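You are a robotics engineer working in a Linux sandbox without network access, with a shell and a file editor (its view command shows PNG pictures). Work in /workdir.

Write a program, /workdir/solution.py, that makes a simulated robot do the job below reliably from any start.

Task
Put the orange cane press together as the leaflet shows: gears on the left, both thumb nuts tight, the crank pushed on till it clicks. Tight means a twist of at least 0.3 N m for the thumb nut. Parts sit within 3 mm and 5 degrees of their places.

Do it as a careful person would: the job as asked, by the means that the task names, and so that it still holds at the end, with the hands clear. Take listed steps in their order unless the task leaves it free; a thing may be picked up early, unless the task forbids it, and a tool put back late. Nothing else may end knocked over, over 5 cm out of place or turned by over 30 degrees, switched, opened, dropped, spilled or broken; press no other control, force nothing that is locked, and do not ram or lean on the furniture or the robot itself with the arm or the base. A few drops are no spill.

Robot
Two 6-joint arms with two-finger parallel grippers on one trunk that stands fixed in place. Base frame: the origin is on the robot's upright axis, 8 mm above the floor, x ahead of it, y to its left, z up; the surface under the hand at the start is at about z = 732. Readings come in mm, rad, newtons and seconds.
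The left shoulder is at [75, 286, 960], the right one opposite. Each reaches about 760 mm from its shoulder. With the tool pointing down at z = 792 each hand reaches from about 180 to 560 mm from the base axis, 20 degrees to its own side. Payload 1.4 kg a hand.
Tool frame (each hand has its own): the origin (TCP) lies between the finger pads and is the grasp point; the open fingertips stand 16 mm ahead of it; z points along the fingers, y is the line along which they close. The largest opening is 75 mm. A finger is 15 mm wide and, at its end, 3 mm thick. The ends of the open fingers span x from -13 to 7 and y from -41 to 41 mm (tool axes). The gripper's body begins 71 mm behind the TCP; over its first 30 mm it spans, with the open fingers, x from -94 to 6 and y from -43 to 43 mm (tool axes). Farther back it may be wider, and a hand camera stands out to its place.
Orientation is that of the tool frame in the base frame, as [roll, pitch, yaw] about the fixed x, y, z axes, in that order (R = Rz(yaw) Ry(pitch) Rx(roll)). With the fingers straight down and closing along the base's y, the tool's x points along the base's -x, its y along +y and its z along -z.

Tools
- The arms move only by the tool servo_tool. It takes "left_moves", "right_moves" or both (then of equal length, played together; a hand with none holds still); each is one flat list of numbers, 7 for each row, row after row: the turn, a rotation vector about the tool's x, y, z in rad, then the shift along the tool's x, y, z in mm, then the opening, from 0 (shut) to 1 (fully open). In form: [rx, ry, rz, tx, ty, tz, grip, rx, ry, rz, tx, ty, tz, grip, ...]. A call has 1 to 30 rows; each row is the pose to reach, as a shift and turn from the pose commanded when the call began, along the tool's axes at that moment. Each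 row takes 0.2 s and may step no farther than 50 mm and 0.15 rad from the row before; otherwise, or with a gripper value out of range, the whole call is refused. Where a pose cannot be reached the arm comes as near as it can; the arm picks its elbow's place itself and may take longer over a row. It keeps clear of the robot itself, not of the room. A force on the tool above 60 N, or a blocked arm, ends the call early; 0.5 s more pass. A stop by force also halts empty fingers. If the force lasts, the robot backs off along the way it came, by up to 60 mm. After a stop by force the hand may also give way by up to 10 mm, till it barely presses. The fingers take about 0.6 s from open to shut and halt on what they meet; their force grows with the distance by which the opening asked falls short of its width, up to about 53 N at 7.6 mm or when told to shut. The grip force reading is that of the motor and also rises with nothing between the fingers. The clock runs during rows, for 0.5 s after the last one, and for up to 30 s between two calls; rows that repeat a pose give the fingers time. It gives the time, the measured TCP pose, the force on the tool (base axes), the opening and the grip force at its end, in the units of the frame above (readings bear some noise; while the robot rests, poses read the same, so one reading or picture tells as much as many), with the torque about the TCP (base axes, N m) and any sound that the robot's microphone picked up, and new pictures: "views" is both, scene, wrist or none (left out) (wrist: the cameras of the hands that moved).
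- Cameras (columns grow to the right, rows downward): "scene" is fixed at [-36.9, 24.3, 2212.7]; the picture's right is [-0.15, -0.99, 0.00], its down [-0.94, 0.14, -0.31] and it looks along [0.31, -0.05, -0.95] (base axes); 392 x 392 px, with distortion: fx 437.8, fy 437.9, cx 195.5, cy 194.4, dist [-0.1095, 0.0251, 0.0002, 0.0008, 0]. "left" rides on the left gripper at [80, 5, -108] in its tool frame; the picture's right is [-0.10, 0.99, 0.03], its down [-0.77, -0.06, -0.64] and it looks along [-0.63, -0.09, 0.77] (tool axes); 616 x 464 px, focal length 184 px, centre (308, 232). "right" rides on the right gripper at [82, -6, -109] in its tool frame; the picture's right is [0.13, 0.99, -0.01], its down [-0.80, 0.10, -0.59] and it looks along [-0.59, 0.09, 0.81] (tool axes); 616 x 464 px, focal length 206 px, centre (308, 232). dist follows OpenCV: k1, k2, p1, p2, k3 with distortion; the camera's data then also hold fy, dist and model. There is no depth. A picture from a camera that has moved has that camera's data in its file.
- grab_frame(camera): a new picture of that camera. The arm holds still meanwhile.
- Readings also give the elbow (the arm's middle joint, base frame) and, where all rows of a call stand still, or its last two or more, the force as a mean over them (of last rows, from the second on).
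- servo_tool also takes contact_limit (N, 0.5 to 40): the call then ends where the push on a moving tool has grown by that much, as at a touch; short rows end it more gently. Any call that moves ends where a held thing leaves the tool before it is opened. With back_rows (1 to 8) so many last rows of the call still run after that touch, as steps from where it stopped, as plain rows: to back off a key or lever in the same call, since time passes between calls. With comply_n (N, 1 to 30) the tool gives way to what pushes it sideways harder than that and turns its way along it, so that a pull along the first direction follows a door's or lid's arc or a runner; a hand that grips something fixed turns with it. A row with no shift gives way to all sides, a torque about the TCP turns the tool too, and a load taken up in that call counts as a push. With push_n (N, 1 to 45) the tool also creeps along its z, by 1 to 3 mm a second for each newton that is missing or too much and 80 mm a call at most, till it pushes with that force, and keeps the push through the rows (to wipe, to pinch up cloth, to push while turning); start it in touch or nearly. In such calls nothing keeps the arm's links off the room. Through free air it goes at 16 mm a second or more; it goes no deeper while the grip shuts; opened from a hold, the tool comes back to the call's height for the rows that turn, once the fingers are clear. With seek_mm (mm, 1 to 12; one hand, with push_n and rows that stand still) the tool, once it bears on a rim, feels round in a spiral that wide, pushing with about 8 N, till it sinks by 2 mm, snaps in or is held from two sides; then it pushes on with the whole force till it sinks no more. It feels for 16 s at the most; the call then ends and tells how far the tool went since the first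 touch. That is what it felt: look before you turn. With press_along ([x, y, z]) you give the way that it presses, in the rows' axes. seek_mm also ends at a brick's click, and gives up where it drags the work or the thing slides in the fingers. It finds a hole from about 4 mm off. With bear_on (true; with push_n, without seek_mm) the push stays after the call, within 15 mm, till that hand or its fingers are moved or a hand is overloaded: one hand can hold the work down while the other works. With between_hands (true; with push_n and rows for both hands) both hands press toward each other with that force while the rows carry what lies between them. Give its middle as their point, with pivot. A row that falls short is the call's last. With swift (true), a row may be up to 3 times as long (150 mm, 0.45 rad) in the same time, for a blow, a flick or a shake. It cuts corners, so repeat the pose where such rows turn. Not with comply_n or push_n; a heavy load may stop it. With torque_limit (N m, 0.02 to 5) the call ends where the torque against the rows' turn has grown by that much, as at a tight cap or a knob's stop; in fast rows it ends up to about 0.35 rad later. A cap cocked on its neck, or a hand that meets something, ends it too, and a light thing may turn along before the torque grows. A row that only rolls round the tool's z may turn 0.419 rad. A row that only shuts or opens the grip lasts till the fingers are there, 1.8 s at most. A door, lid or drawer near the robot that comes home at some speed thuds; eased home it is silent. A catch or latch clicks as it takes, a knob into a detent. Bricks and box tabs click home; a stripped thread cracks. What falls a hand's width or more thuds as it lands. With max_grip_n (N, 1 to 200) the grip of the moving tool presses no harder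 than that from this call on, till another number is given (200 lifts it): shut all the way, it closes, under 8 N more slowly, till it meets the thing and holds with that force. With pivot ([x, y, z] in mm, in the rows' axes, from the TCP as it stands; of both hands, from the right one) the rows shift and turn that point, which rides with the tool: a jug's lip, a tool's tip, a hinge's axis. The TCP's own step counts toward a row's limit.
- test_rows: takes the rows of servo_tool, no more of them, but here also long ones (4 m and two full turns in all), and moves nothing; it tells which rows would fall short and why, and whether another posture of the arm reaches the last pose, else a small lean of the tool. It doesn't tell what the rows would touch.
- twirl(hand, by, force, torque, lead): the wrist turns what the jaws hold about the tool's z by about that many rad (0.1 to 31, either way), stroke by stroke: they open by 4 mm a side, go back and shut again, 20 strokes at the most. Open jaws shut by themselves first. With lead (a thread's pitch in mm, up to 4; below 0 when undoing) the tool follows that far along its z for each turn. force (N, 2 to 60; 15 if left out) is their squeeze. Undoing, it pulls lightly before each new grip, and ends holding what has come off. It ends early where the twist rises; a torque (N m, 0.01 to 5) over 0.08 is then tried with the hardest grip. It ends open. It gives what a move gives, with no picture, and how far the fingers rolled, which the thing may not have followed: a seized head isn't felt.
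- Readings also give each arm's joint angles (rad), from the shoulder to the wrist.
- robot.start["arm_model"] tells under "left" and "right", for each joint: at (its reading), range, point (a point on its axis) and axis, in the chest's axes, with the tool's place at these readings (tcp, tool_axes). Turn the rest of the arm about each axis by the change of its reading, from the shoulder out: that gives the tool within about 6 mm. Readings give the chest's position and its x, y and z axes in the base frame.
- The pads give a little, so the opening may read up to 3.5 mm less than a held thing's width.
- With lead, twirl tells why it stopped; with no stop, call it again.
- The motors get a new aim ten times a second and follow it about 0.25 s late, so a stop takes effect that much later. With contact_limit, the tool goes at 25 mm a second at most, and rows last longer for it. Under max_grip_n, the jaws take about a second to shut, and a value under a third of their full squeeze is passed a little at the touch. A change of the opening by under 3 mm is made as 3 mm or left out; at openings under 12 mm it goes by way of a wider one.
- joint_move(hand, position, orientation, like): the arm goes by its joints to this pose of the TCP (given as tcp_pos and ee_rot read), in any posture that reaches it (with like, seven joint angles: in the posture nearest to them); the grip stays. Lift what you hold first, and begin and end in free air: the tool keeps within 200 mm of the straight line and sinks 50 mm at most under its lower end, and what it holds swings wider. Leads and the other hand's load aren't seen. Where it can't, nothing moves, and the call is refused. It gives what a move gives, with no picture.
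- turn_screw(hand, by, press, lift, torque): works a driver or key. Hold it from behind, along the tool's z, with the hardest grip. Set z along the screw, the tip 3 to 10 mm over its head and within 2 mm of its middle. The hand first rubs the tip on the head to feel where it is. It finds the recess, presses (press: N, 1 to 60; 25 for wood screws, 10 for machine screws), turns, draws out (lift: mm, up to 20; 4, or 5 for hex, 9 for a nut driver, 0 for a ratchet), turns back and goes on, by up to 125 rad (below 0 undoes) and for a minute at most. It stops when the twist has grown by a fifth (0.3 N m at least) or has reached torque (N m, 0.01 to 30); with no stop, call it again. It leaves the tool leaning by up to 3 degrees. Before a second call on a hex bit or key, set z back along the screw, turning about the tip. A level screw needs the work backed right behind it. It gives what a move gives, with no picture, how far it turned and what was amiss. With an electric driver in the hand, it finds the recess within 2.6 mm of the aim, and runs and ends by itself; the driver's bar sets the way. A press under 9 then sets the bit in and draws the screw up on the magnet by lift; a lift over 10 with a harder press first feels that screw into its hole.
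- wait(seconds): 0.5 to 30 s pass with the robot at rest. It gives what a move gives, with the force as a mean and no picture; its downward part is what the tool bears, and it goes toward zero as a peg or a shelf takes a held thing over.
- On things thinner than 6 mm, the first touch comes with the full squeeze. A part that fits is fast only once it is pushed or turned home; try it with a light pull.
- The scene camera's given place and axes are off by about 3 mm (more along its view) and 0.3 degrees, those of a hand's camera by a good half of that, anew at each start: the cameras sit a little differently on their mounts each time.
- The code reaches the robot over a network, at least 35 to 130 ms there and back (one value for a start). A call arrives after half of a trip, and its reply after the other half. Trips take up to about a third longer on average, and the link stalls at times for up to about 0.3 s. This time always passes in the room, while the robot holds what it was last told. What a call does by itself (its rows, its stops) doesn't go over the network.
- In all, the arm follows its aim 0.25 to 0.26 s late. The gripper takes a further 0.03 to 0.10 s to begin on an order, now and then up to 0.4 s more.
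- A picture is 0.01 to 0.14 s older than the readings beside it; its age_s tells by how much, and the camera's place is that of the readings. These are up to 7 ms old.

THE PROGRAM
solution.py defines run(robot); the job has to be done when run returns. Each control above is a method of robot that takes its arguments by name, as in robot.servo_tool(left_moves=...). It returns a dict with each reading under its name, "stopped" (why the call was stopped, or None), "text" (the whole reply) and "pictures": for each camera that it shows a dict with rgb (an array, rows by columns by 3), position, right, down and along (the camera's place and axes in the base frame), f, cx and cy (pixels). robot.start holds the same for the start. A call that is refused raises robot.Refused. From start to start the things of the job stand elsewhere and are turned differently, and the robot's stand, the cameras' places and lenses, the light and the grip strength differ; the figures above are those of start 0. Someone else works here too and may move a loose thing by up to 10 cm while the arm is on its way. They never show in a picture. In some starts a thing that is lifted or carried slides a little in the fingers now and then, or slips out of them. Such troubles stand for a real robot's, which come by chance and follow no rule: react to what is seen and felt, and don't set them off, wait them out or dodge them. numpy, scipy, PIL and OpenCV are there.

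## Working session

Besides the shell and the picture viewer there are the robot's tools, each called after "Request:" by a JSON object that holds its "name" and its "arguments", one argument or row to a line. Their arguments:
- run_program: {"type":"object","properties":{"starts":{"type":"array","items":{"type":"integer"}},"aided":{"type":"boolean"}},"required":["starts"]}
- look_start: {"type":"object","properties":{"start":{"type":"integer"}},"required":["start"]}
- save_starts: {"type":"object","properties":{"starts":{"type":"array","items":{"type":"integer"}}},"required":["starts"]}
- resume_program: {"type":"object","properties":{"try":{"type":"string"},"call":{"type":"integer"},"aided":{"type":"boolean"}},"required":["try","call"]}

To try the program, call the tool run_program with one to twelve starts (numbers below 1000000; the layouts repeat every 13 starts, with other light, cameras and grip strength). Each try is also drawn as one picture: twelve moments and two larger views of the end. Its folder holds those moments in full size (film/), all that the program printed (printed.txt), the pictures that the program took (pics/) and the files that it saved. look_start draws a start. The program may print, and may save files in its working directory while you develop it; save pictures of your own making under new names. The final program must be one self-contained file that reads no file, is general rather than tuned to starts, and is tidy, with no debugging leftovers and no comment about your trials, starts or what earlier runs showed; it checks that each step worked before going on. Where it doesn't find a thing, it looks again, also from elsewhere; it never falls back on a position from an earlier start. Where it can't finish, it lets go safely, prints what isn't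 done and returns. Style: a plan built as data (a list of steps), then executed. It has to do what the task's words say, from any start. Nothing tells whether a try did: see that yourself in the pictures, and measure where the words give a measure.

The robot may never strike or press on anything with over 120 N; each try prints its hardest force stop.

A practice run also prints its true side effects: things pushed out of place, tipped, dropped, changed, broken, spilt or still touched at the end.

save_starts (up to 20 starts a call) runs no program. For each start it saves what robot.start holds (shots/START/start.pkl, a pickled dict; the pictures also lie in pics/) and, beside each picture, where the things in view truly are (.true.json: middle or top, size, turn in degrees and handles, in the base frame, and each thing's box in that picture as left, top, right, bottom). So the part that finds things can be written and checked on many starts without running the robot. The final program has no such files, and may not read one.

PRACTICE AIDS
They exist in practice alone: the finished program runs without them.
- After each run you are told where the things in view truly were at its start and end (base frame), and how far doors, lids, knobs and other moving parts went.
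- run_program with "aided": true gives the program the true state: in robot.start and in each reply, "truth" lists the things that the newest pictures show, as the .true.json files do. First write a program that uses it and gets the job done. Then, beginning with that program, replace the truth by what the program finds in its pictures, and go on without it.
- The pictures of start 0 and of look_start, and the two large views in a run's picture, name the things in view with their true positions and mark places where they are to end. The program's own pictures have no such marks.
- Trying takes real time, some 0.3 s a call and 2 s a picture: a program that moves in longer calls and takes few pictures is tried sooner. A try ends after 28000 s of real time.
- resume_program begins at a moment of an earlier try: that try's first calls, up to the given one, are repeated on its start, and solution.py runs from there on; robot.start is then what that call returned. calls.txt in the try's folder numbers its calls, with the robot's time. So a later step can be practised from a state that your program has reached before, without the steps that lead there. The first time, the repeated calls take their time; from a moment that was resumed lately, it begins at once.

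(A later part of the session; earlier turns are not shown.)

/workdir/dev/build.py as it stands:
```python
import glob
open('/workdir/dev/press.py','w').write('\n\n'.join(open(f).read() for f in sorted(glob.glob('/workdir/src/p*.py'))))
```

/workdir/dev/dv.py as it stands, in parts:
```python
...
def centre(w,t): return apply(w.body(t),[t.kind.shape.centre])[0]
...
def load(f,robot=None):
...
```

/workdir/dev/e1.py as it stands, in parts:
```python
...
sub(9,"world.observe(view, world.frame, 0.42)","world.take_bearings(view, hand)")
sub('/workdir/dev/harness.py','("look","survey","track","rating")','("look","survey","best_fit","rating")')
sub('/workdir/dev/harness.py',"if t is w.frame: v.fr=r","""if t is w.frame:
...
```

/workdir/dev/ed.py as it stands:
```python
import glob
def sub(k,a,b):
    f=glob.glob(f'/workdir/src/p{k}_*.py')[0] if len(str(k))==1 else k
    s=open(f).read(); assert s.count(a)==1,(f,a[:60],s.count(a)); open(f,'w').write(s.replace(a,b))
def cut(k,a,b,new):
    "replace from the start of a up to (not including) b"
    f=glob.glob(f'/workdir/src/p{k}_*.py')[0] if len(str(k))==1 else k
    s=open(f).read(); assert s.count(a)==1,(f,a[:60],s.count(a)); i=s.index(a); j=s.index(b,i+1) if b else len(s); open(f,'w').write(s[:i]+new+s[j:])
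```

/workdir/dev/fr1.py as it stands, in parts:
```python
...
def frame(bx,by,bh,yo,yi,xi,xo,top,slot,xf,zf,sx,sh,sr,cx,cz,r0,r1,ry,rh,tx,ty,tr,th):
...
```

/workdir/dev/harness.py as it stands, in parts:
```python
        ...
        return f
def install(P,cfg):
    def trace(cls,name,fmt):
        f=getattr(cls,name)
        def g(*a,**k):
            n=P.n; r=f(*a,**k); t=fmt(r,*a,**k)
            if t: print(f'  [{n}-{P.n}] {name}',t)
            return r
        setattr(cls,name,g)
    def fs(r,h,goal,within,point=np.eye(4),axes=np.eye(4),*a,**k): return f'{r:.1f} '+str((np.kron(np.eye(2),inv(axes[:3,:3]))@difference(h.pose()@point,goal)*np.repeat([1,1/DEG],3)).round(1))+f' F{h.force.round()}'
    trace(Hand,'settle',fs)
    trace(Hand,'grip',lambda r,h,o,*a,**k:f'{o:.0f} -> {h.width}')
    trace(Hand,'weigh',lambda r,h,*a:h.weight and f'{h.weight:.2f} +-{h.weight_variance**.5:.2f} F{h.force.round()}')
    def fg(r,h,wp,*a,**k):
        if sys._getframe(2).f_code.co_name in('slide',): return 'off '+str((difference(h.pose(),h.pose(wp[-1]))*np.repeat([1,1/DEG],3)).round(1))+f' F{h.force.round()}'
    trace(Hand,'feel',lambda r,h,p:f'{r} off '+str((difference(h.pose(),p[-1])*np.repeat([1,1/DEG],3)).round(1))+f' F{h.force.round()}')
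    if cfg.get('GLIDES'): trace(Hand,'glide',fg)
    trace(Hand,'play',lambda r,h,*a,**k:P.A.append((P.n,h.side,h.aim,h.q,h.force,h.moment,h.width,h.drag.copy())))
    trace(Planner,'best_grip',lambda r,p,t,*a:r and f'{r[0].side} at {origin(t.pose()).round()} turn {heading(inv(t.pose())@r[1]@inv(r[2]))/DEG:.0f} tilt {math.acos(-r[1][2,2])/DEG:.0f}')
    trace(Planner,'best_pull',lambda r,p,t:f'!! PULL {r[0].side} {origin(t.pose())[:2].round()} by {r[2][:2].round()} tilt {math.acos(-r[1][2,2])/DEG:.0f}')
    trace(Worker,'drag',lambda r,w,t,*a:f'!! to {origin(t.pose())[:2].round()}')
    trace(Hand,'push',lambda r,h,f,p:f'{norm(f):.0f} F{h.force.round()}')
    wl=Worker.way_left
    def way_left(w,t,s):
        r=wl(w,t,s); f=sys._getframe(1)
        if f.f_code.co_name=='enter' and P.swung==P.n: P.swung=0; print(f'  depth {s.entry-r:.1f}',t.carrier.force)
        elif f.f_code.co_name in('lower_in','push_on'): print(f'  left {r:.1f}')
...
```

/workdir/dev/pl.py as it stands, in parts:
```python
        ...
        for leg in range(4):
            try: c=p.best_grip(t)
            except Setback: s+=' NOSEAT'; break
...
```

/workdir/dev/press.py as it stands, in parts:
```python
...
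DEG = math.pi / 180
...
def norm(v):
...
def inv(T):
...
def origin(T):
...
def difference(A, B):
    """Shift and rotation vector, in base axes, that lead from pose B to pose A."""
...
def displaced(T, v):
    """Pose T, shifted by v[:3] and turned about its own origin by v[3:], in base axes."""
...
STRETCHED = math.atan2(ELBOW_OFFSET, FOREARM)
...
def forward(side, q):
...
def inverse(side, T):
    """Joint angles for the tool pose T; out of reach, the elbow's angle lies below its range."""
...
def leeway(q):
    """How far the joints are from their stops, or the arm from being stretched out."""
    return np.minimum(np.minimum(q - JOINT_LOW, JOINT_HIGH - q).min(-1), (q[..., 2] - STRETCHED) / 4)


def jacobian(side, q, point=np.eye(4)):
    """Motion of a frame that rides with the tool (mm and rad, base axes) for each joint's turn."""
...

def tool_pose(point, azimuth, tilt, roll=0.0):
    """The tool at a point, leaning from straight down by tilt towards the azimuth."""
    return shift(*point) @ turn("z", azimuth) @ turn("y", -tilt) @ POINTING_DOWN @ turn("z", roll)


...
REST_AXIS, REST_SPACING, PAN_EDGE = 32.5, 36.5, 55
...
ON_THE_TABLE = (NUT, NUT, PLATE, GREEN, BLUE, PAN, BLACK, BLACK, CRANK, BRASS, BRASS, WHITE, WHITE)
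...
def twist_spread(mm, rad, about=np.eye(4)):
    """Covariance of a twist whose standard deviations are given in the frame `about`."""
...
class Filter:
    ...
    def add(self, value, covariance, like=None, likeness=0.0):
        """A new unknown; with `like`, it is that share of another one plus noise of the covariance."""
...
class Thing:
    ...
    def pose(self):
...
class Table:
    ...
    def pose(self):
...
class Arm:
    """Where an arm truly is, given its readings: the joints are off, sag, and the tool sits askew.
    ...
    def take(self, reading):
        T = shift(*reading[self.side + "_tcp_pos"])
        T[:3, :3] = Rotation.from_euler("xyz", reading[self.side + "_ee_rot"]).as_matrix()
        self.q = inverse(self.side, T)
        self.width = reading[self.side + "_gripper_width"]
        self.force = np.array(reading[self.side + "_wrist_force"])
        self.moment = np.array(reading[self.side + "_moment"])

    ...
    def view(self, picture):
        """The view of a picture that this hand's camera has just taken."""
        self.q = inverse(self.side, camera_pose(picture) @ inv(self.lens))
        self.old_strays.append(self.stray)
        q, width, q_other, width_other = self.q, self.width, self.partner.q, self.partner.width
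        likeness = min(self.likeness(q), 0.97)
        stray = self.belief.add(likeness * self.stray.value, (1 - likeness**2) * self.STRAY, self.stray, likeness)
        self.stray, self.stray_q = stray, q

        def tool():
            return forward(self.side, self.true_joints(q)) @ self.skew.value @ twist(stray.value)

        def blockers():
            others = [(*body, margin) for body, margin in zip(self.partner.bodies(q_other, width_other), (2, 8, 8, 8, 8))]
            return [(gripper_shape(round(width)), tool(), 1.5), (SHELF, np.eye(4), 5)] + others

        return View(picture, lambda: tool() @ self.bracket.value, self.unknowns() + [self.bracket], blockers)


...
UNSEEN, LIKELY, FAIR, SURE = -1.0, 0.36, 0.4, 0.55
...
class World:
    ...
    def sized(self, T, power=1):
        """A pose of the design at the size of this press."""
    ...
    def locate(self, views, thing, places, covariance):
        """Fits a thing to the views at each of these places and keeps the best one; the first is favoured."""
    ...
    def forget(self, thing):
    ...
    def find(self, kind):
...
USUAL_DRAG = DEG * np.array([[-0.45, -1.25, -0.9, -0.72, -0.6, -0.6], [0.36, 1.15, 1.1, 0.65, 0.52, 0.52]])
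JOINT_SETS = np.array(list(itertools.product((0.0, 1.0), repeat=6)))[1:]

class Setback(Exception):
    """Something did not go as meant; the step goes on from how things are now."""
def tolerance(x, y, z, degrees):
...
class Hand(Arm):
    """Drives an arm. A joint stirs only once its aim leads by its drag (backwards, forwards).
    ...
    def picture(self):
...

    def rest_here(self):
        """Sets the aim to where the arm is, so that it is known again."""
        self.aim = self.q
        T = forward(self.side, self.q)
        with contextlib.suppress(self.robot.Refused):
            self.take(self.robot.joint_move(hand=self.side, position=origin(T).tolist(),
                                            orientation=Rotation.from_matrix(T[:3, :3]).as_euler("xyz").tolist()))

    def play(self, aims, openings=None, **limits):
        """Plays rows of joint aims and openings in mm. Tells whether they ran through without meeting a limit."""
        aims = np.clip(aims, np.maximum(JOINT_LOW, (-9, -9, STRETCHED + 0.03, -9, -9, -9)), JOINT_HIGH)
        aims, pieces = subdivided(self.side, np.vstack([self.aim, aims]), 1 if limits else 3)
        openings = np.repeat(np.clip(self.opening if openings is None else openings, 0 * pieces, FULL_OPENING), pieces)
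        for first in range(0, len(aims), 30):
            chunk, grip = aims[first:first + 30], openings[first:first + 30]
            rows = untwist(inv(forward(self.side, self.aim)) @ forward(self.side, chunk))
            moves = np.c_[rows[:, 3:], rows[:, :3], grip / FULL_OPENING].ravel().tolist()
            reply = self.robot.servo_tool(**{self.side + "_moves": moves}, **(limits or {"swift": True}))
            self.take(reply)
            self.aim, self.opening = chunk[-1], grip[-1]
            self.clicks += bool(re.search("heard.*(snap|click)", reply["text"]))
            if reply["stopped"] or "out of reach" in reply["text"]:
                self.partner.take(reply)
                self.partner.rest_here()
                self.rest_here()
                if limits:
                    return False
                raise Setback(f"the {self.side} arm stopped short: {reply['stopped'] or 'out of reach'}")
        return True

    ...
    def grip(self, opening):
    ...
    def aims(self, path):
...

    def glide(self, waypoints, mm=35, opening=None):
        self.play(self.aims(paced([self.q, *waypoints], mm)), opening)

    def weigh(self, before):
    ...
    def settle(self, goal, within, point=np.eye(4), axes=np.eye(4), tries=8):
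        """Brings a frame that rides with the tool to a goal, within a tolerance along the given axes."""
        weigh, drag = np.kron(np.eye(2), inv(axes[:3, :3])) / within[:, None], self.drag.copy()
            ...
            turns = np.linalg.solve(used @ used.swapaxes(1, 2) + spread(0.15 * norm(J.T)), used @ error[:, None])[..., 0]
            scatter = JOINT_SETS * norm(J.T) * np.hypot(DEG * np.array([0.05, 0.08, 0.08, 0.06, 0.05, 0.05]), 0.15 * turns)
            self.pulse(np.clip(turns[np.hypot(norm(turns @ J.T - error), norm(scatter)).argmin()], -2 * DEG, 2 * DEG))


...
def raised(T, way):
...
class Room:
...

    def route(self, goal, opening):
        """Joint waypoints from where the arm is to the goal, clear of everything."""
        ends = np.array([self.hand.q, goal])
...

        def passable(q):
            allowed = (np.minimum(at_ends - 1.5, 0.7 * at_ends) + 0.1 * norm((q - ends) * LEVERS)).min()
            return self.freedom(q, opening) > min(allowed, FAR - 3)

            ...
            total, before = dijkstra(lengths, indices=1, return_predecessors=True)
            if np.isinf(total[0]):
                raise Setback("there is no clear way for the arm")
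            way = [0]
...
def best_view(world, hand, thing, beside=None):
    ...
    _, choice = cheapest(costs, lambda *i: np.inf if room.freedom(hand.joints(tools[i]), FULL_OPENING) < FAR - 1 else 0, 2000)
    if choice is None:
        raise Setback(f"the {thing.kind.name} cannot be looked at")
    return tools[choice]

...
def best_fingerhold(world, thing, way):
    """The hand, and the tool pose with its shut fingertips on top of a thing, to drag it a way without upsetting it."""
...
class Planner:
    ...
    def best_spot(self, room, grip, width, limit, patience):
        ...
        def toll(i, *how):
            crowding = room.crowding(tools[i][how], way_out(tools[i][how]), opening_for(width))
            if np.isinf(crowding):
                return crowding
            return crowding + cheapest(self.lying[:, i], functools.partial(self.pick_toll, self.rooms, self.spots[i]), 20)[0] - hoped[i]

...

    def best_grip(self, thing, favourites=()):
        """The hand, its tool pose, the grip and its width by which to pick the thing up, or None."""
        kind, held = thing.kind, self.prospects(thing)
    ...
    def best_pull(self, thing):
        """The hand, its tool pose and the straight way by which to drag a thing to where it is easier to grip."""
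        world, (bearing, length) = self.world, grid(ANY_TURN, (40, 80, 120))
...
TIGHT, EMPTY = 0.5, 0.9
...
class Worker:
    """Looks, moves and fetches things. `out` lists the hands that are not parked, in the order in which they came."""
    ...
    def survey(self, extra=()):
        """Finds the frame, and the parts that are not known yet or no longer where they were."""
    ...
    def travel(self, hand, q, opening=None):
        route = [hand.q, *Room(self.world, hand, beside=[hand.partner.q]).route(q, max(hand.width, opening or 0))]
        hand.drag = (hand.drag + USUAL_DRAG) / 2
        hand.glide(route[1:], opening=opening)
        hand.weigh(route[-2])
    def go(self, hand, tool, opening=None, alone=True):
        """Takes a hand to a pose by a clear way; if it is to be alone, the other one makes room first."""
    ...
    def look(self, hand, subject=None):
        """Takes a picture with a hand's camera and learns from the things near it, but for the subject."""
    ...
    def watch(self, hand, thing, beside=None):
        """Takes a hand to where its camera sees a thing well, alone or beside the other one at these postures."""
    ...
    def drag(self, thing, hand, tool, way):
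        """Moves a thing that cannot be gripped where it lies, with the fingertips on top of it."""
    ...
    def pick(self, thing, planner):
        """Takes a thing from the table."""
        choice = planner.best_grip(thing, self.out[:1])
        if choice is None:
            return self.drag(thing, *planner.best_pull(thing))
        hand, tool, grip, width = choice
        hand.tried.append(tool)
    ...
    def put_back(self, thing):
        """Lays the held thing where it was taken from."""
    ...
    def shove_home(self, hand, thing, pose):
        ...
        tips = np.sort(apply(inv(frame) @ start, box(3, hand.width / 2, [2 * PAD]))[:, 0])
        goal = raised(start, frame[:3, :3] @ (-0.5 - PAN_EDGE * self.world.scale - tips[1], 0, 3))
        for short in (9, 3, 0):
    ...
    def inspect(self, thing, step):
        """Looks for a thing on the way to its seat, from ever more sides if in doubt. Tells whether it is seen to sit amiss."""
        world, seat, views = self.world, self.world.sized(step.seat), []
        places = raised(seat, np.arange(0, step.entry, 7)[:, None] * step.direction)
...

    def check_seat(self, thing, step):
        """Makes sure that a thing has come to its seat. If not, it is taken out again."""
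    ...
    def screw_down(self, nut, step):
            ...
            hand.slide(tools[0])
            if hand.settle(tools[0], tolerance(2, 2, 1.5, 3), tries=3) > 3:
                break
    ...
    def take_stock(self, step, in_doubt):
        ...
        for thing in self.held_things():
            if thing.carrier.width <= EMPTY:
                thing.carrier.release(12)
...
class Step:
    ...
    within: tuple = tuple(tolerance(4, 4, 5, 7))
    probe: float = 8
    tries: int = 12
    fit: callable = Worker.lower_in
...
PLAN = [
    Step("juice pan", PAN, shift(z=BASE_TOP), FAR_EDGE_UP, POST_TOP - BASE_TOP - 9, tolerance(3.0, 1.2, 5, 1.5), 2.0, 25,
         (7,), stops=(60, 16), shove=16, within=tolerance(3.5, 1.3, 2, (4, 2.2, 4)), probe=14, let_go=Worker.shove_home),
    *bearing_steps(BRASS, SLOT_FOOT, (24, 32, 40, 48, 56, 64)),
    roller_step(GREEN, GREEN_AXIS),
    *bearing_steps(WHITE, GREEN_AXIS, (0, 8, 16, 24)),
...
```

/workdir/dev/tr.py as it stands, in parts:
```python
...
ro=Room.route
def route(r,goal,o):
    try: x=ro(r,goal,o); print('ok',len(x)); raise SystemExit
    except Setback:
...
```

```bash
cd /workdir/dev && cp -r ../src src_043 && grep -n "def displaced" -A4 ../src/p1*.py; grep -n "def difference" -A5 ../src/p1*.py; grep -n "\.moment\|\.force" ../src/*.py; cat > e.py <<'E'
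from ed import *
sub(1,'(q[..., 2] - STRETCHED) / 4)','(q[..., 2] - STRETCHED - 0.3) / 4)')
sub(1,'''def tool_pose(''','''def refined(side, q, T):
    """Joint angles near q that suit the tool pose T. Unlike `inverse`, this holds near the stretched arm too."""
    weights = np.repeat([1, 150], 3)
    J = weights[:, None] * jacobian(side, q)
    return q + np.linalg.solve(J.T @ J + 70**2 * np.eye(6), J.T @ (weights * difference(T, forward(side, q))))


def tool_pose(''')
sub(5,'self.q = inverse(self.side, T)\n        self.width','self.q = refined(self.side, np.delete(reading[self.side + "_joint angles"], 2), T)\n        self.width')
sub(5,'self.q = inverse(self.side, camera_pose','self.q = refined(self.side, self.q, camera_pose')
cut(7,'    def rest_here','    def play(','''    def rest_here(self):
        """Sets the aim to where the arm is, so that it is known again. An elbow that is stretched out is bent a little."""
        short = max(STRETCHED + 0.2 - self.q[2], 0)
        self.aim = self.q + short * np.array([0, -0.6, 1, -0.4, 0, 0])
        T = forward(self.side, self.aim)
        with contextlib.suppress(self.robot.Refused):
            self.take(self.robot.joint_move(hand=self.side, position=origin(T).tolist(), like=np.insert(self.aim, 2, 0).tolist(),
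                                            orientation=Rotation.from_matrix(T[:3, :3]).as_euler("xyz").tolist()))

''')
sub(7,'STRETCHED + 0.03','STRETCHED + 0.15')
sub(7,'''                if limits:
                    return False
''','''                if self.opening and "left the tool" in reply["text"]:
                    done = first + norm(chunk - self.q).argmin()
                    return self.play(aims[done:], openings[done:], **limits)
                if limits:
                    return False
''')
sub(7,'''    def glide(self, waypoints, mm=35, opening=None):
''','''    def glide(self, waypoints, mm=35, opening=None):
        self.drag = (self.drag + USUAL_DRAG) / 2
''')
sub(7,'''            scatter = JOINT_SETS * norm(J.T) * np.hypot(DEG * np.array([0.05, 0.08, 0.08, 0.06, 0.05, 0.05]), 0.15 * turns)''',
'''            scatter = JOINT_SETS * norm(J.T) * np.hypot(SCATTER + LAST_SCATTER / left**2, 0.15 * turns)''')
sub(7,'JOINT_SETS =','SCATTER, LAST_SCATTER = DEG * np.array([[0.05, 0.08, 0.1, 0.07, 0.05, 0.05], [0, 0.05, 0.4, 0.1, 0.05, 0]])\nJOINT_SETS =')
sub(9,'''        hand.drag = (hand.drag + USUAL_DRAG) / 2
        hand.glide(route''','''        hand.glide(route''')
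sub(9,'''            hand.drag = (hand.drag + USUAL_DRAG) / 2
''','')
sub(9,'tolerance(2, 2, 1.5, 3), tries=3) > 3','tolerance(2, 2, 1.5, 3), tries=6) > 3')
sub(8,'''    def route(self, goal, opening):
        """Joint waypoints from where the arm is to the goal, clear of everything."""''','''    def route(self, goal, opening, caution=0.7):
        """Joint waypoints from where the arm is to the goal, ever clearer of everything away from the ends."""''')
sub(8,'0.7 * at_ends) + 0.1 * norm(','caution * at_ends) + 0.2 * caution**2 * norm(')
sub(8,'''            if np.isinf(total[0]):
''','''            if np.isinf(total[0]) and caution > 0.3:
                return self.route(goal, opening, 0.6 * caution)
            if np.isinf(total[0]):
''')
sub(8,'''thing, favourites=()):
        """The hand, its tool pose, the grip and its width by which to pick the thing up, or None."""''','''thing, favourites=(), most_crowding=8):
        """The hand, its tool pose, the grip and its width by which to pick the thing up, or None."""''')
sub(8,'''            if np.isinf(crowding):
                return crowding
            return crowding + self.best_spot''','''            if crowding > most_crowding:
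                return np.inf
            return crowding + self.best_spot''')
sub(8,'''        if choice is None:
            raise Setback(f"the {thing.kind.name} is out of reach")
        return *best_fingerhold(world, thing, ways[choice]), ways[choice]''','''        return choice and (*best_fingerhold(world, thing, ways[choice]), ways[choice])''')
sub(8,'where it is easier to grip."""','where it is easier to grip, or None."""')
sub(9,'''        """Takes a thing from the table."""
        choice = planner.best_grip(thing, self.out[:1])
        if choice is None:
            return self.drag(thing, *planner.best_pull(thing))
''','''        """Takes a thing from the table; if the hand has barely room for that, it rather drags the thing away."""
        choice = planner.best_grip(thing, self.out[:1], most_crowding=2.4)
        if not choice and (pull := planner.best_pull(thing)):
            return self.drag(thing, *pull)
        choice = choice or planner.best_grip(thing)
        if not choice:
            raise Setback(f"the {thing.kind.name} is out of reach")
''')
sub(9,'(-0.5 - PAN_EDGE * self.world.scale - tips[1], 0, 3)','(0.4 + 1.2 * thing.refits - PAN_EDGE * self.world.scale - tips[1], 0, 3)')
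cut(9,'        world, seat, views = self.world, self.world.sized(step.seat), []','    def check_seat','''        world, seat, errors = self.world, self.world.sized(step.seat), []
        places = raised(seat, np.arange(0, step.entry, 7)[:, None] * step.direction)
        for count, hand in enumerate(2 * sorted(self.hands, key=lambda hand: hand not in self.out[:1]), 1):
            with contextlib.suppress(Setback):
                self.watch(hand, thing)
                if world.locate([self.look(hand, thing)], thing, places, lambda _: twist_spread((1.5, 1.5, 2.5), 0.04)) >= LIKELY:
                    errors.append(difference(thing.place.value, seat))
            seen = 2 * len(errors) >= count
            if seen and count >= step.looks and np.abs(np.median(errors, 0) / step.within).max() < 1:
                return False
        if seen:
            thing.place.value = displaced(seat, np.median(errors, 0))
        else:
            self.survey((thing.kind,))
            if len(world.find(thing.kind)) > ON_THE_TABLE.count(thing.kind):
                world.forget(thing)
                raise Setback(f"the {thing.kind.name} has fallen out")
        return seen

''')
sub(9,'''    probe: float = 8
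''','''    looks: int = 1
    probe: float = 8
''')
sub(9,'(4, 2.2, 4)), probe=14','(4, 2.2, 4)), looks=2, probe=14')
sub(9,'if thing.carrier.width <= EMPTY:','if thing.carrier.opening or thing.carrier.width <= EMPTY:')
sub('harness.py',"lambda r,p,t,*a:r and","lambda r,p,t,*a,**k:r and")
sub('pl.py','c=p.best_grip(t)','c=p.best_grip(t,(),2.4)')
sub('tr.py','def route(r,goal,o):\n','def route(r,goal,o,c=.7):\n    if c<.7: print(c); return ro(r,goal,o,c)\n')
E
python3 e.py && python3 build.py && python3 tr.py;  (python3 pl.py 0 1 2 3 4 5 > a.txt & python3 pl.py 6 7 8 9 10 12 > b.txt; wait); cat a.txt b.txt | sed 's/[LR] brass/br/g; s/[LR] white/wh/g; s/[LR] black/bk/g; s/[LR] thumb/n/g'
```

```text
93:def displaced(T, v):
94-    """Pose T, shifted by v[:3] and turned about its own origin by v[3:], in base axes."""
95-    return shift(*origin(T)) @ twist(v) @ shift(*-origin(T)) @ T
96-
97-
87:def difference(A, B):
88-    """Shift and rotation vector, in base axes, that lead from pose B to pose A."""
89-    spin = Rotation.from_matrix(A[..., :3, :3] @ np.swapaxes(B[..., :3, :3], -1, -2)).as_rotvec()
90-    return np.concatenate([origin(A) - origin(B), spin], -1)
91-
92-
../src/p5_filter.py:158:        self.force = np.array(reading[self.side + "_wrist_force"])
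../src/p5_filter.py:159:        self.moment = np.array(reading[self.side + "_moment"])
ok 3
2.7876412868499756
0.42
0.252
[ 0.38  0.19  1.89  0.45  1.03 -0.66] [ 1.03  0.92  1.29  1.36  1.57 -0.  ]
25(25,0,0) esc 25(25,0,0) 25(25,0,0) 25(25,0,0) 25(25,0,0) 25(25,0,0) 25(25,0,0) 25(25,0,0) 25(25,0,0) 25(25,0,0) 25(25,0,0) 25(25,0,0) 25(25,0,0) 25(25,0,0) 25(25,0,0) 25(25,0,0) 25(25,0,0) 25(25,0,0) 25(25,0,0) 25(25,0,0)
1(1,0,1) esc -2(-2,0,5) 25(25,0,0) 25(25,0,0) -2(-2,0,5) 23(23,0,0) 25(25,0,0) 25(25,0,0)
25(25,0,0) 18(18,0,5) 8(8,0,5) -1(-1,0,5) -5(-5,0,5) -3(-3,0,5) -4(-4,0,5) -5(-5,0,5) -3(-5,0,5) -7(-13,0,7) -9(-20,0,7) -4(-17,0,7) -8(-13,0,7) -6(-11,0,11) -6(-10,0,7) -7(-12,0,11) -6(-11,0,11) -8(-8,0,1) -6(-6,0,1) 1(1,0,1)
4.931640148162842
0 juice p: r[1.2]0>30d7 | br: r[2.6]30>30d64 | br: l[2.8]0>0 r[2.8]15>15d48 | green g: r[1.8]31>31d5 | wh: r[1.6]25>25d24 | wh: l[1.0]15>15 r[1.0]15>15d8 | blue ge: r[0.3]21>21d1 | bk: l[3.1]40>40d14 | bk: l[1.6]15>15 r[1.6]0>0d14 | top pla: r[0.3]45>45d0 | n: r[0.7]0>0d8 | n: r[0.8]0>0d8 | crank: r[0.6]15>15d0 39
1 juice p: r[1.2]45>55d7 | br: r[3.9]20>20d64 | br: r[2.8]35>35d40 | green g: r[1.9]30>52d5 | wh: r[1.9]15>15d24 | wh: r[1.1]15>15d8 | blue ge: r[0.4]13>13d1 | bk: l[3.6]45>45d14 | bk: l[1.7]20>20 r[1.7]20>20d14 | top pla: r[0.4]0>0d0 | n: l[0.8]35>35d8 | n: r[0.9]35>35d8 | crank: r[0.7]23>23d0 36
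2 juice p: r[1.1]0>30d7 | br: l[4.5]45>45d64 | br: r[3.1]20>20d48 | green g: r[1.8]20>20d1 | wh: l[2.2]45>45d24 | wh: l[1.1]20>20 r[1.1]20>20d8 | blue ge: r[0.4]25>25d1 | bk: r[2.9]20>20d14 | bk: l[1.5]20>20 r[1.5]20>20d14 | top pla: NOGRIP(670,-71)[-31. 116.] r[0.4]50>50d0 | n: r[0.8]30>30d8 | n: r[0.8]30>30d8 | crank: l[0.7]8>8 r[0.7]22>22d0 111
3 juice p: r[1.2]0>30d7 | br: l[4.1]30>30d64 | br: l[2.9]50>50 r[2.9]20>20d48 | green g: r[1.9]13>68d1 | wh: l[2.1]35>35d24 | wh: l[1.1]10>10 r[1.1]15>15d8 | blue ge: r[0.4]13>13d1 | bk: l[3.7]30>30d14 | bk: l[1.6]30>30 r[1.6]20>20d14 | top pla: l[0.4]50>50d0 | n: r[0.8]15>15d8 | n: r[0.9]35>35d8 | crank: l[0.6]7>8 r[0.6]23>22d0 38
4 juice p: l[1.2]0>30d7 | br: l[2.2]0>0d32 | br: TURN14 r[2.7]15>15d48 | green g: r[1.2]31>31d5 | wh: TURN14 l[1.1]20>20d24 | wh: l[1.1]15>15d8 | blue ge: r[0.3]21>21d1 | bk: l[3.0]0>0d14 | bk: l[1.7]15>15d14 | top pla: l[0.3]45>45d0 | n: l[0.6]10>10d8 | n: l[0.8]25>25d8 | crank: l[0.7]8>7d0 42
5 juice p: l[1.1]15>29d7 | br: l[4.6]35>35d64 | br: r[3.2]25>25d48 | green g: r[1.9]13>68d1 | wh: l[2.3]45>45d24 | wh: l[1.2]45>45d8 | blue ge: r[0.5]21>21 r[0.5]20>25d1 | bk: l[3.1]25>25d14 | bk: r[1.6]35>35d14 | top pla: l[0.6]35>35d0 | n: l[0.9]20>20d8 | n: r[1.1]25>25d8 | crank: r[0.7]23>22d0 34
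6 juice p: r[1.2]15>29d7 | br: r[4.6]30>30d64 | br: r[3.7]45>45d48 | green g: r[1.9]25>25 r[1.9]21>30d5 | wh: l[2.3]15>15 r[2.3]30>30d24 | wh: l[1.7]20>20 r[1.7]35>35d8 | blue ge: r[0.6]50>50 r[0.6]10>31d1 | bk: r[3.3]35>35d14 | bk: r[2.2]30>30d14 | top pla: l[0.9]25>25 l[0.9]35>35d0 | n: l[1.0]25>25d8 | n: r[1.9]40>40d8 | crank: r[1.0]30>30d0 32
7 juice p: r[1.2]0>30d7 | br: r[2.3]20>20d64 | br: r[2.6]35>35d40 | green g: r[1.6]20>20 l[1.6]20>35d5 | wh: TURN-14 r[1.1]0>0d8 | wh: l[1.0]10>10 r[1.0]15>15d8 | blue ge: r[0.3]13>12d5 | bk: l[3.1]30>30d14 | bk: r[1.6]45>45d14 | top pla: NOGRIP(554,-78)[-31. 116.] r[0.2]50>50d0 | n: r[0.7]0>0d8 | n: r[0.7]0>0d8 | crank: r[0.6]15>15d0 48
8 juice p: l[1.2]0>30d7 | br: l[2.5]5>5d32 | br: l[2.9]25>25d40 | green g: r[1.5]21>29d5 | wh: TURN-14 l[1.6]45>45d16 | wh: l[1.1]30>30d8 | blue ge: r[0.4]10>18d1 | bk: l[2.8]10>10d14 | bk: l[1.6]35>35d14 | top pla: l[0.5]45>45d0 | n: l[0.7]5>5d8 | n: r[0.8]20>20d8 | crank: r[0.6]0>15d0 39
9 juice p: l[1.2]15>29d7 | br: r[4.3]35>35d64 | br: r[3.0]20>20d48 | green g: r[1.8]30>52d5 | wh: l[2.3]35>35d24 | wh: l[1.2]10>10 r[1.2]20>20d8 | blue ge: r[0.5]21>30d1 | bk: l[4.2]10>10 r[4.2]25>25d14 | bk: l[1.8]5>5 r[1.8]20>20d14 | top pla: NOGRIP(668,41)[-60. 104.] l[0.6]50>50d0 | n: r[1.1]15>15d8 | n: l[1.1]50>50d8 | crank: r[0.6]23>23d0 43
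10 juice p: r[1.2]5>30d7 | br: r[4.0]20>20d64 | br: r[2.8]20>20d40 | green g: r[1.3]21>30d5 | wh: r[2.0]30>30d24 | wh: l[1.2]15>15 r[1.2]20>20d8 | blue ge: r[0.4]18>18d1 | bk: l[4.5]5>5 r[4.5]20>20d14 | bk: l[1.8]10>10 r[1.8]20>20d14 | top pla: r[0.5]30>30d0 | n: r[0.9]35>35d8 | n: r[1.2]30>30d8 | crank: l[0.7]37>38 r[0.7]23>22d0 33
12 juice p: r[1.1]0>30d7 | br: r[3.5]20>20d64 | br: r[3.0]15>15d48 | green g: r[1.6]20>20d1 | wh: TURN14 r[2.0]20>20d24 | wh: r[1.1]25>25d8 | blue ge: r[0.4]21>30d1 | bk: l[2.7]30>30d14 | bk: r[1.4]50>50d14 | top pla: NOGRIP(705,-16)[-104.   60.] l[0.3]45>45d0 | n: r[0.7]15>15d8 | n: l[0.7]45>45d8 | crank: r[0.7]22>22d0 49
```

```bash
cd /workdir/dev && cat > e.py <<'E'
from ed import *
sub(8,'thing, favourites=(), most_crowding=8):','thing, favourites=()):')
sub(8,'''            if crowding > most_crowding:
                return np.inf
''','''            if np.isinf(crowding):
                return crowding
''')
sub(8,'''        return choice and (*best_fingerhold(world, thing, ways[choice]), ways[choice])''','''        if choice is None:
            raise Setback(f"the {thing.kind.name} is out of reach")
        return *best_fingerhold(world, thing, ways[choice]), ways[choice]''')
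sub(8,'where it is easier to grip, or None."""','where it is easier to grip."""')
cut(9,'''        """Takes a thing from the table; if''','        hand, tool, grip, width = choice','''        """Takes a thing from the table."""
        choice = planner.best_grip(thing, self.out[:1])
        if choice is None:
            return self.drag(thing, *planner.best_pull(thing))
''')
sub(9,'max(hand.width, opening or 0)','hand.width if opening is None else opening')
sub(5,'''        self.force = np.array(reading[self.side + "_wrist_force"])
        self.moment = np.array(reading[self.side + "_moment"])
''','')
sub('harness.py','def install(P,cfg):\n','''def install(P,cfg):
    tk=Arm.take
    def take(h,r): tk(h,r); h.force=np.array(r[h.side+'_wrist_force']); h.moment=np.array(r[h.side+'_moment'])
    Arm.take=take
''')
sub('pl.py','c=p.best_grip(t,(),2.4)','c=p.best_grip(t)')
E
python3 e.py && python3 build.py && python3 tr.py;  (python3 pl.py 2 > a.txt & python3 pl.py 7 9 > b.txt; wait); cat a.txt b.txt | grep -o "top pla[^|]*"
```

```text
ok 3
2.474783182144165
0.42
ok 2
2.6188125610351562
top pla: NOGRIP(670,-71)[-31. 116.] r[0.4]50>50d0 
top pla: r[0.2]20>20d0 
top pla: NOGRIP(668,41)[-60. 104.] l[0.6]50>50d0 
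```

```bash
cd /workdir/dev && cat > slips.py <<'E'
"forced slips, for practice"
from dv import *
def arm_slips(w,P,lean=True,steps=range(13),span=(0.05,0.9)):
    rng=np.random.default_rng(int(os.getcwd().split('start')[-1])); done=set(); play=Hand.play; cur=[None]; adv=Worker.advance
    def advance(w,s,p): cur[0]=s; return adv(w,s,p)
    Worker.advance=advance
    def slip(h,aims,openings=None,**k):
        f=sys._getframe(2); t=[t for t in w.world.things if t.carrier is h]
        if f.f_code.co_name!='travel' or not t or cur[0] in done or PLAN.index(cur[0]) not in steps: return play(h,aims,openings,**k)
        done.add(cur[0]); n=max(3,int(len(aims)*rng.uniform(*span))+1); aims=aims[:n]; o=np.zeros(len(aims)); o[-2:]=min(75,h.width+25)
        with contextlib.suppress(Setback): play(h,aims,o); h.grip(0)
        P.grab_frame(camera='scene'); T=P.truth; h.picture(); c=centre(w.world,t[0]); m=[x for x in T+P.truth if t[0].kind.name in x['name']]; x=m and min(m,key=lambda x:norm((c-x['centre'])[:2]))
        print(f'   [{P.n}] !! SLIP {n} at {c.round().astype(int)} -> ',x and (np.array(x['centre']).astype(int).tolist(),x['tilt']))
        raise Setback('slip')
    Hand.play=slip
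    def fit(w,h,t,s,r):
        W=w.world
        if s not in done: w.go(h,W.frame.pose()@W.sized(raised(s.releases[r],(s.entry+s.hover-s.drops[r])*s.direction))@inv(t.place.value))
        w.put_back(t); t.fitted=True; h.picture(); m=[x for x in P.truth if t.kind.name in x['name']]; x=m and min(m,key=lambda x:norm(centre(W,t)-x['centre']))
        print(f"   [{P.n}] !! OK tilt {math.acos(np.clip(t.pose()[2,2],-1,1))/DEG:.0f}",x and (x['tilt'],round(norm(centre(W,t)-x['centre']))))
    if lean:
        co=Worker.carry_out; Worker.carry_out=lambda w,s:co(w,s) or print('FAILED') or True
        press.MOST_MOVES=14
        for s in PLAN: s.fit=fit
E
cat > cfg.py <<'E'
def pre(w,P):
    if int(os.getcwd().split('start')[-1])>=200:
        import slips; slips.arm_slips(w,P)
E
python3 -c "
import pickle
L,A=pickle.load(open('/workdir/runs/043_start167/L.pkl','rb'))
print([l[3]['truth'] for l in L if l[3].get('truth')][0][1])"
```

```text
{'name': 'brass bearing', 'centre': [387.0, -149.0, 755.0], 'size': [26.0, 41.0, 22.0], 'yaw': 133.0, 'tilt': 0, 'foot_top_z': [744.0, 766.0]}
```

Request:
{"name": "run_program", "arguments": {
  "starts": [156,159,173,158,202,203,205],
  "aided": true
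}}

```text
start 156: the program ran to its end; ended at 1993 s after 954 calls; force stops 0; side effects: none; picture: runs/044_start156/film.png
truly, at the start (base frame, mm): juice pan middle [320.0, -429.0, 743.0], turned 139.0 degrees; brass bearing middle [380.0, 180.0, 742.0], turned 132.0 degrees; brass bearing middle [427.0, 296.0, 742.0], turned -20.0 degrees; white bearing middle [366.0, 323.0, 754.0], turned -145.0 degrees; white bearing middle [362.0, -39.0, 754.0], turned 85.0 degrees; black bearing middle [561.0, 227.0, 748.0], turned 171.0 degrees; black bearing middle [480.0, -15.0, 748.0], turned 160.0 degrees; green gear roller middle [488.0, -415.0, 764.0], turned -178.0 degrees; blue gear roller middle [561.0, -435.0, 764.0], turned 180.0 degrees; top plate middle [637.0, -24.0, 746.0], turned 148.0 degrees; thumb nut middle [347.0, -132.0, 740.0], turned -89.0 degrees; thumb nut middle [291.0, -102.0, 740.0], turned 36.0 degrees; press crank middle [333.0, 48.0, 743.0], turned 126.0 degrees; roller rest middle [525.0, -425.0, 741.0], turned -95.0 degrees
truly, at the end (base frame, mm): juice pan middle [458.0, -155.0, 755.0], turned -92.0 degrees; brass bearing middle [458.0, -98.0, 787.0], turned 88.0 degrees; brass bearing middle [454.0, -209.0, 787.0], turned 88.0 degrees; white bearing middle [454.0, -210.0, 819.0], turned -92.0 degrees; white bearing middle [458.0, -99.0, 819.0], turned 88.0 degrees; black bearing middle [458.0, -99.0, 858.0], turned 88.0 degrees; green gear roller middle [457.0, -147.0, 797.0], turned 178.0 degrees; blue gear roller middle [455.0, -161.0, 841.0], turned -2.0 degrees; top plate middle [457.0, -153.0, 890.0], turned 88.0 degrees; thumb nut middle [430.0, -98.0, 891.0], turned 21.0 degrees; thumb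 nut middle [482.0, -211.0, 891.0], turned -119.0 degrees; press crank middle [434.0, -275.0, 810.0], turned 178.0 degrees

start 159: the program ran to its end; ended at 1777 s after 849 calls; force stops 0; side effects: none; picture: runs/044_start159/film.png
truly, at the start (base frame, mm): juice pan middle [394.0, -353.0, 749.0], turned -89.0 degrees; brass bearing middle [683.0, 176.0, 748.0], turned 147.0 degrees; brass bearing middle [315.0, 195.0, 748.0], turned -114.0 degrees; white bearing middle [499.0, 360.0, 760.0], turned 79.0 degrees; white bearing middle [393.0, 287.0, 760.0], turned -175.0 degrees; black bearing middle [621.0, 315.0, 754.0], turned -108.0 degrees; black bearing middle [400.0, 215.0, 754.0], turned -39.0 degrees; green gear roller middle [542.0, -333.0, 770.0], turned -68.0 degrees; blue gear roller middle [596.0, -289.0, 770.0], turned -52.0 degrees; top plate middle [524.0, 78.0, 752.0], turned -25.0 degrees; thumb nut middle [342.0, -91.0, 745.0], turned 83.0 degrees; thumb nut middle [384.0, -185.0, 745.0], turned 97.0 degrees; press crank middle [331.0, 56.0, 749.0], turned 37.0 degrees; roller rest middle [569.0, -311.0, 745.0], turned -39.0 degrees; press leaflet middle [840.0, -264.0, 870.0], turned -89.0 degrees
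truly, at the end (base frame, mm): juice pan middle [468.0, -95.0, 760.0], turned -86.0 degrees; brass bearing middle [470.0, -151.0, 793.0], turned 93.0 degrees; brass bearing middle [464.0, -36.0, 793.0], turned 93.0 degrees; white bearing middle [470.0, -151.0, 826.0], turned -87.0 degrees; white bearing middle [464.0, -37.0, 826.0], turned -87.0 degrees; black bearing middle [470.0, -151.0, 866.0], turned 93.0 degrees; green gear roller middle [466.0, -89.0, 803.0], turned -177.0 degrees; blue gear roller middle [467.0, -100.0, 849.0], turned 3.0 degrees; top plate middle [465.0, -93.0, 898.0], turned -87.0 degrees; thumb nut middle [498.0, -149.0, 900.0], turned 101.0 degrees; thumb nut middle [435.0, -38.0, 900.0], turned 160.0 degrees; press crank middle [473.0, -217.0, 811.0], turned 6.0 degrees

start 173: the program ran to its end; ended at 1466 s after 742 calls; force stops 0; side effects: none; picture: runs/044_start173/film.png
truly, at the start (base frame, mm): juice pan middle [250.0, 247.0, 751.0], turned -103.0 degrees; brass bearing middle [562.0, 362.0, 750.0], turned -164.0 degrees; brass bearing middle [245.0, -30.0, 750.0], turned 150.0 degrees; white bearing middle [459.0, 44.0, 762.0], turned -64.0 degrees; white bearing middle [475.0, 311.0, 762.0], turned 11.0 degrees; black bearing middle [370.0, 389.0, 756.0], turned -112.0 degrees; black bearing middle [437.0, 242.0, 756.0], turned -43.0 degrees; green gear roller middle [361.0, -184.0, 771.0], turned -90.0 degrees; blue gear roller middle [432.0, -172.0, 771.0], turned -104.0 degrees; top plate middle [588.0, 159.0, 754.0], turned -86.0 degrees; thumb nut middle [233.0, 161.0, 748.0], turned -133.0 degrees; thumb nut middle [215.0, 37.0, 748.0], turned -88.0 degrees; press crank middle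 [226.0, -142.0, 751.0], turned -178.0 degrees; roller rest middle [396.0, -178.0, 749.0], turned -70.0 degrees; press leaflet middle [684.0, -200.0, 873.0], turned -85.0 degrees
truly, at the end (base frame, mm): juice pan middle [354.0, 58.0, 762.0], turned 90.0 degrees; brass bearing middle [352.0, 4.0, 793.0], turned -91.0 degrees; brass bearing middle [355.0, 113.0, 793.0], turned 88.0 degrees; white bearing middle [355.0, 113.0, 826.0], turned -91.0 degrees; white bearing middle [353.0, 4.0, 826.0], turned 89.0 degrees; black bearing middle [353.0, 4.0, 863.0], turned -91.0 degrees; black bearing middle [355.0, 113.0, 863.0], turned -91.0 degrees; green gear roller middle [354.0, 65.0, 804.0], turned 178.0 degrees; blue gear roller middle [354.0, 51.0, 847.0], turned -1.0 degrees; top plate middle [355.0, 60.0, 894.0], turned -91.0 degrees; thumb nut middle [380.0, 4.0, 895.0], turned -140.0 degrees; thumb nut middle [328.0, 114.0, 895.0], turned 166.0 degrees; press crank middle [351.0, -61.0, 811.0], turned 178.0 degrees

start 158: the program ran to its end; ended at 2443 s after 1127 calls; force stops 0; side effects: none; picture: runs/044_start158/film.png
truly, at the start (base frame, mm): juice pan middle [382.0, -407.0, 744.0], turned -108.0 degrees; brass bearing middle [415.0, -296.0, 743.0], turned 163.0 degrees; brass bearing middle [495.0, 137.0, 743.0], turned 4.0 degrees; white bearing middle [374.0, 272.0, 756.0], turned -101.0 degrees; white bearing middle [528.0, 73.0, 756.0], turned -174.0 degrees; black bearing middle [348.0, -71.0, 749.0], turned -141.0 degrees; black bearing middle [564.0, 244.0, 749.0], turned 117.0 degrees; green gear roller middle [534.0, -355.0, 765.0], turned -161.0 degrees; blue gear roller middle [605.0, -374.0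, 765.0], turned -160.0 degrees; top plate middle [672.0, -69.0, 747.0], turned 17.0 degrees; thumb nut middle [403.0, -140.0, 741.0], turned 49.0 degrees; thumb nut middle [392.0, 197.0, 741.0], turned -55.0 degrees; press crank middle [383.0, 66.0, 744.0], turned 33.0 degrees
truly, at the end (base frame, mm): juice pan middle [501.0, -150.0, 760.0], turned -96.0 degrees; brass bearing middle [502.0, -91.0, 791.0], turned 84.0 degrees; brass bearing middle [489.0, -211.0, 791.0], turned 84.0 degrees; white bearing middle [490.0, -211.0, 826.0], turned -96.0 degrees; white bearing middle [503.0, -91.0, 826.0], turned -96.0 degrees; black bearing middle [503.0, -91.0, 867.0], turned -96.0 degrees; black bearing middle [490.0, -211.0, 867.0], turned 84.0 degrees; green gear roller middle [497.0, -143.0, 802.0], turned 174.0 degrees; blue gear roller middle [496.0, -159.0, 849.0], turned -6.0 degrees; top plate middle [496.0, -151.0, 901.0], turned 85.0 degrees; thumb nut middle [472.0, -88.0, 903.0], turned -12.0 degrees; thumb nut middle [519.0, -214.0, 903.0], turned 157.0 degrees; press crank middle [482.0, -281.0, 810.0], turned 162.0 degrees

start 202: the program ran to its end; ended at 2095 s after 978 calls; force stops 0; side effects: cp roller high was dropped, not set down; cp roller low was dropped, not set down; cp pan was dropped, not set down; picture: runs/044_start202/film.png
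truly, at the start (base frame, mm): juice pan middle [386.0, 97.0, 745.0], turned -14.0 degrees; brass bearing middle [310.0, -176.0, 745.0], turned 24.0 degrees; brass bearing middle [455.0, 50.0, 745.0], turned 164.0 degrees; white bearing middle [281.0, 274.0, 756.0], turned -137.0 degrees; white bearing middle [309.0, -282.0, 756.0], turned 104.0 degrees; black bearing middle [521.0, 228.0, 750.0], turned 9.0 degrees; black bearing middle [375.0, 289.0, 750.0], turned -45.0 degrees; green gear roller middle [457.0, -378.0, 768.0], turned 23.0 degrees; blue gear roller middle [523.0, -362.0, 768.0], turned 24.0 degrees; top plate middle [558.0, -79.0, 748.0], turned -85.0 degrees; thumb nut middle [358.0, -17.0, 742.0], turned 153.0 degrees; thumb nut middle [272.0, -123.0, 742.0], turned -135.0 degrees; press crank middle [320.0, -398.0, 745.0], turned 171.0 degrees; roller rest middle [490.0, -370.0, 744.0], turned -65.0 degrees
truly, at the end (base frame, mm): juice pan middle [404.0, 89.0, 745.0], turned -18.0 degrees; brass bearing middle [284.0, 27.0, 745.0], turned 137.0 degrees; brass bearing middle [287.0, 122.0, 745.0], turned -30.0 degrees; white bearing middle [347.0, 147.0, 756.0], turned -106.0 degrees; white bearing middle [416.0, 0.0, 753.0], turned 57.0 degrees; black bearing middle [388.0, -23.0, 753.0], turned -149.0 degrees; black bearing middle [375.0, 289.0, 750.0], turned -45.0 degrees; green gear roller middle [671.0, -269.0, 756.0], turned -10.0 degrees; blue gear roller middle [550.0, 159.0, 756.0], turned -128.0 degrees; top plate middle [561.0, -77.0, 748.0], turned -80.0 degrees; thumb nut middle [354.0, -18.0, 742.0], turned 154.0 degrees; thumb nut middle [297.0, -30.0, 742.0], turned 64.0 degrees; press crank middle [325.0, -355.0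, 745.0], turned -179.0 degrees; roller rest middle [431.0, -395.0, 744.0], turned -49.0 degrees

start 203: the program ran to its end; ended at 3497 s after 1582 calls; force stops 0; side effects: cp roller low on the floor; cp nut on the floor; cp roller high was dropped, not set down; cp pan was dropped, not set down; cp plate was dropped, not set down; cp head was dropped, not set down; picture: runs/044_start203/film.png
truly, at the start (base frame, mm): juice pan middle [278.0, 196.0, 745.0], turned -96.0 degrees; brass bearing middle [316.0, 488.0, 744.0], turned -47.0 degrees; brass bearing middle [462.0, 275.0, 744.0], turned -85.0 degrees; white bearing middle [387.0, 391.0, 756.0], turned -156.0 degrees; white bearing middle [427.0, 116.0, 756.0], turned -81.0 degrees; black bearing middle [315.0, 40.0, 750.0], turned 46.0 degrees; black bearing middle [481.0, 147.0, 750.0], turned -150.0 degrees; green gear roller middle [474.0, -254.0, 766.0], turned -71.0 degrees; blue gear roller middle [546.0, -240.0, 766.0], turned -68.0 degrees; top plate middle [647.0, 164.0, 748.0], turned -32.0 degrees; thumb nut middle [245.0, 92.0, 742.0], turned -104.0 degrees; thumb nut middle [302.0, -65.0, 742.0], turned -159.0 degrees; press crank middle [281.0, -199.0, 745.0], turned 175.0 degrees; roller rest middle [510.0, -247.0, 742.0], turned -68.0 degrees; press leaflet middle [749.0, -223.0, 866.0], turned -98.0 degrees
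truly, at the end (base frame, mm): juice pan middle [276.0, -1.0, 745.0], turned 83.0 degrees; brass bearing middle [316.0, 478.0, 744.0], turned -33.0 degrees; brass bearing middle [327.0, 173.0, 753.0], turned 178.0 degrees; white bearing middle [350.0, -25.0, 761.0], turned 179.0 degrees; white bearing middle [404.0, 250.0, 753.0], turned -31.0 degrees; black bearing middle [341.0, -446.0, 750.0], turned 17.0 degrees; black bearing middle [483.0, 154.0, 750.0], turned -151.0 degrees; green gear roller middle [923.0, -1392.0, 16.0], turned 176.0 degrees; blue gear roller middle [713.0, -59.0, 756.0], turned -21.0 degrees; top plate middle [653.0, -35.0, 753.0], turned 178.0 degrees; thumb nut middle [285.0, -87.0, 742.0], turned -161.0 degrees; press crank middle [327.0, -205.0, 745.0], turned -170.0 degrees

start 205: the program ran to its end; ended at 4686 s after 1795 calls; force stops 0; side effects: cp foot on the floor; picture: runs/044_start205/film.png
truly, at the start (base frame, mm): juice pan middle [362.0, 50.0, 760.0], turned -130.0 degrees; brass bearing middle [346.0, -97.0, 759.0], turned -71.0 degrees; brass bearing middle [450.0, -324.0, 759.0], turned -16.0 degrees; white bearing middle [479.0, 38.0, 771.0], turned -81.0 degrees; white bearing middle [529.0, 335.0, 771.0], turned 131.0 degrees; black bearing middle [331.0, 247.0, 765.0], turned 82.0 degrees; black bearing middle [428.0, 323.0, 765.0], turned 17.0 degrees; green gear roller middle [561.0, -361.0, 783.0], turned -111.0 degrees; blue gear roller middle [627.0, -389.0, 783.0], turned -102.0 degrees; top plate middle [421.0, -423.0, 763.0], turned 15.0 degrees; thumb nut middle [571.0, 39.0, 757.0], turned -25.0 degrees; thumb nut middle [381.0, 170.0, 757.0], turned -74.0 degrees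; press crank middle [651.0, 202.0, 760.0], turned 1.0 degrees; roller rest middle [594.0, -375.0, 759.0], turned -101.0 degrees; press leaflet middle [789.0, -262.0, 882.0], turned -85.0 degrees
truly, at the end (base frame, mm): juice pan middle [556.0, -132.0, 778.0], turned -79.0 degrees; brass bearing middle [445.0, -389.0, 28.0], turned 16.0 degrees; brass bearing middle [415.0, -316.0, 759.0], turned -38.0 degrees; white bearing middle [375.0, 18.0, 771.0], turned -151.0 degrees; white bearing middle [353.0, -73.0, 771.0], turned 33.0 degrees; black bearing middle [331.0, 247.0, 765.0], turned 82.0 degrees; black bearing middle [468.0, 85.0, 765.0], turned 71.0 degrees; green gear roller middle [438.0, -370.0, 777.0], turned -5.0 degrees; blue gear roller middle [666.0, -404.0, 783.0], turned -7.0 degrees; top plate middle [419.0, -424.0, 763.0], turned 14.0 degrees; thumb nut middle [520.0, 28.0, 757.0], turned -25.0 degrees; thumb nut middle [391.0, 219.0, 757.0], turned 103.0 degrees; press crank middle [356.0, 124.0, 760.0], turned -31.0 degrees
```

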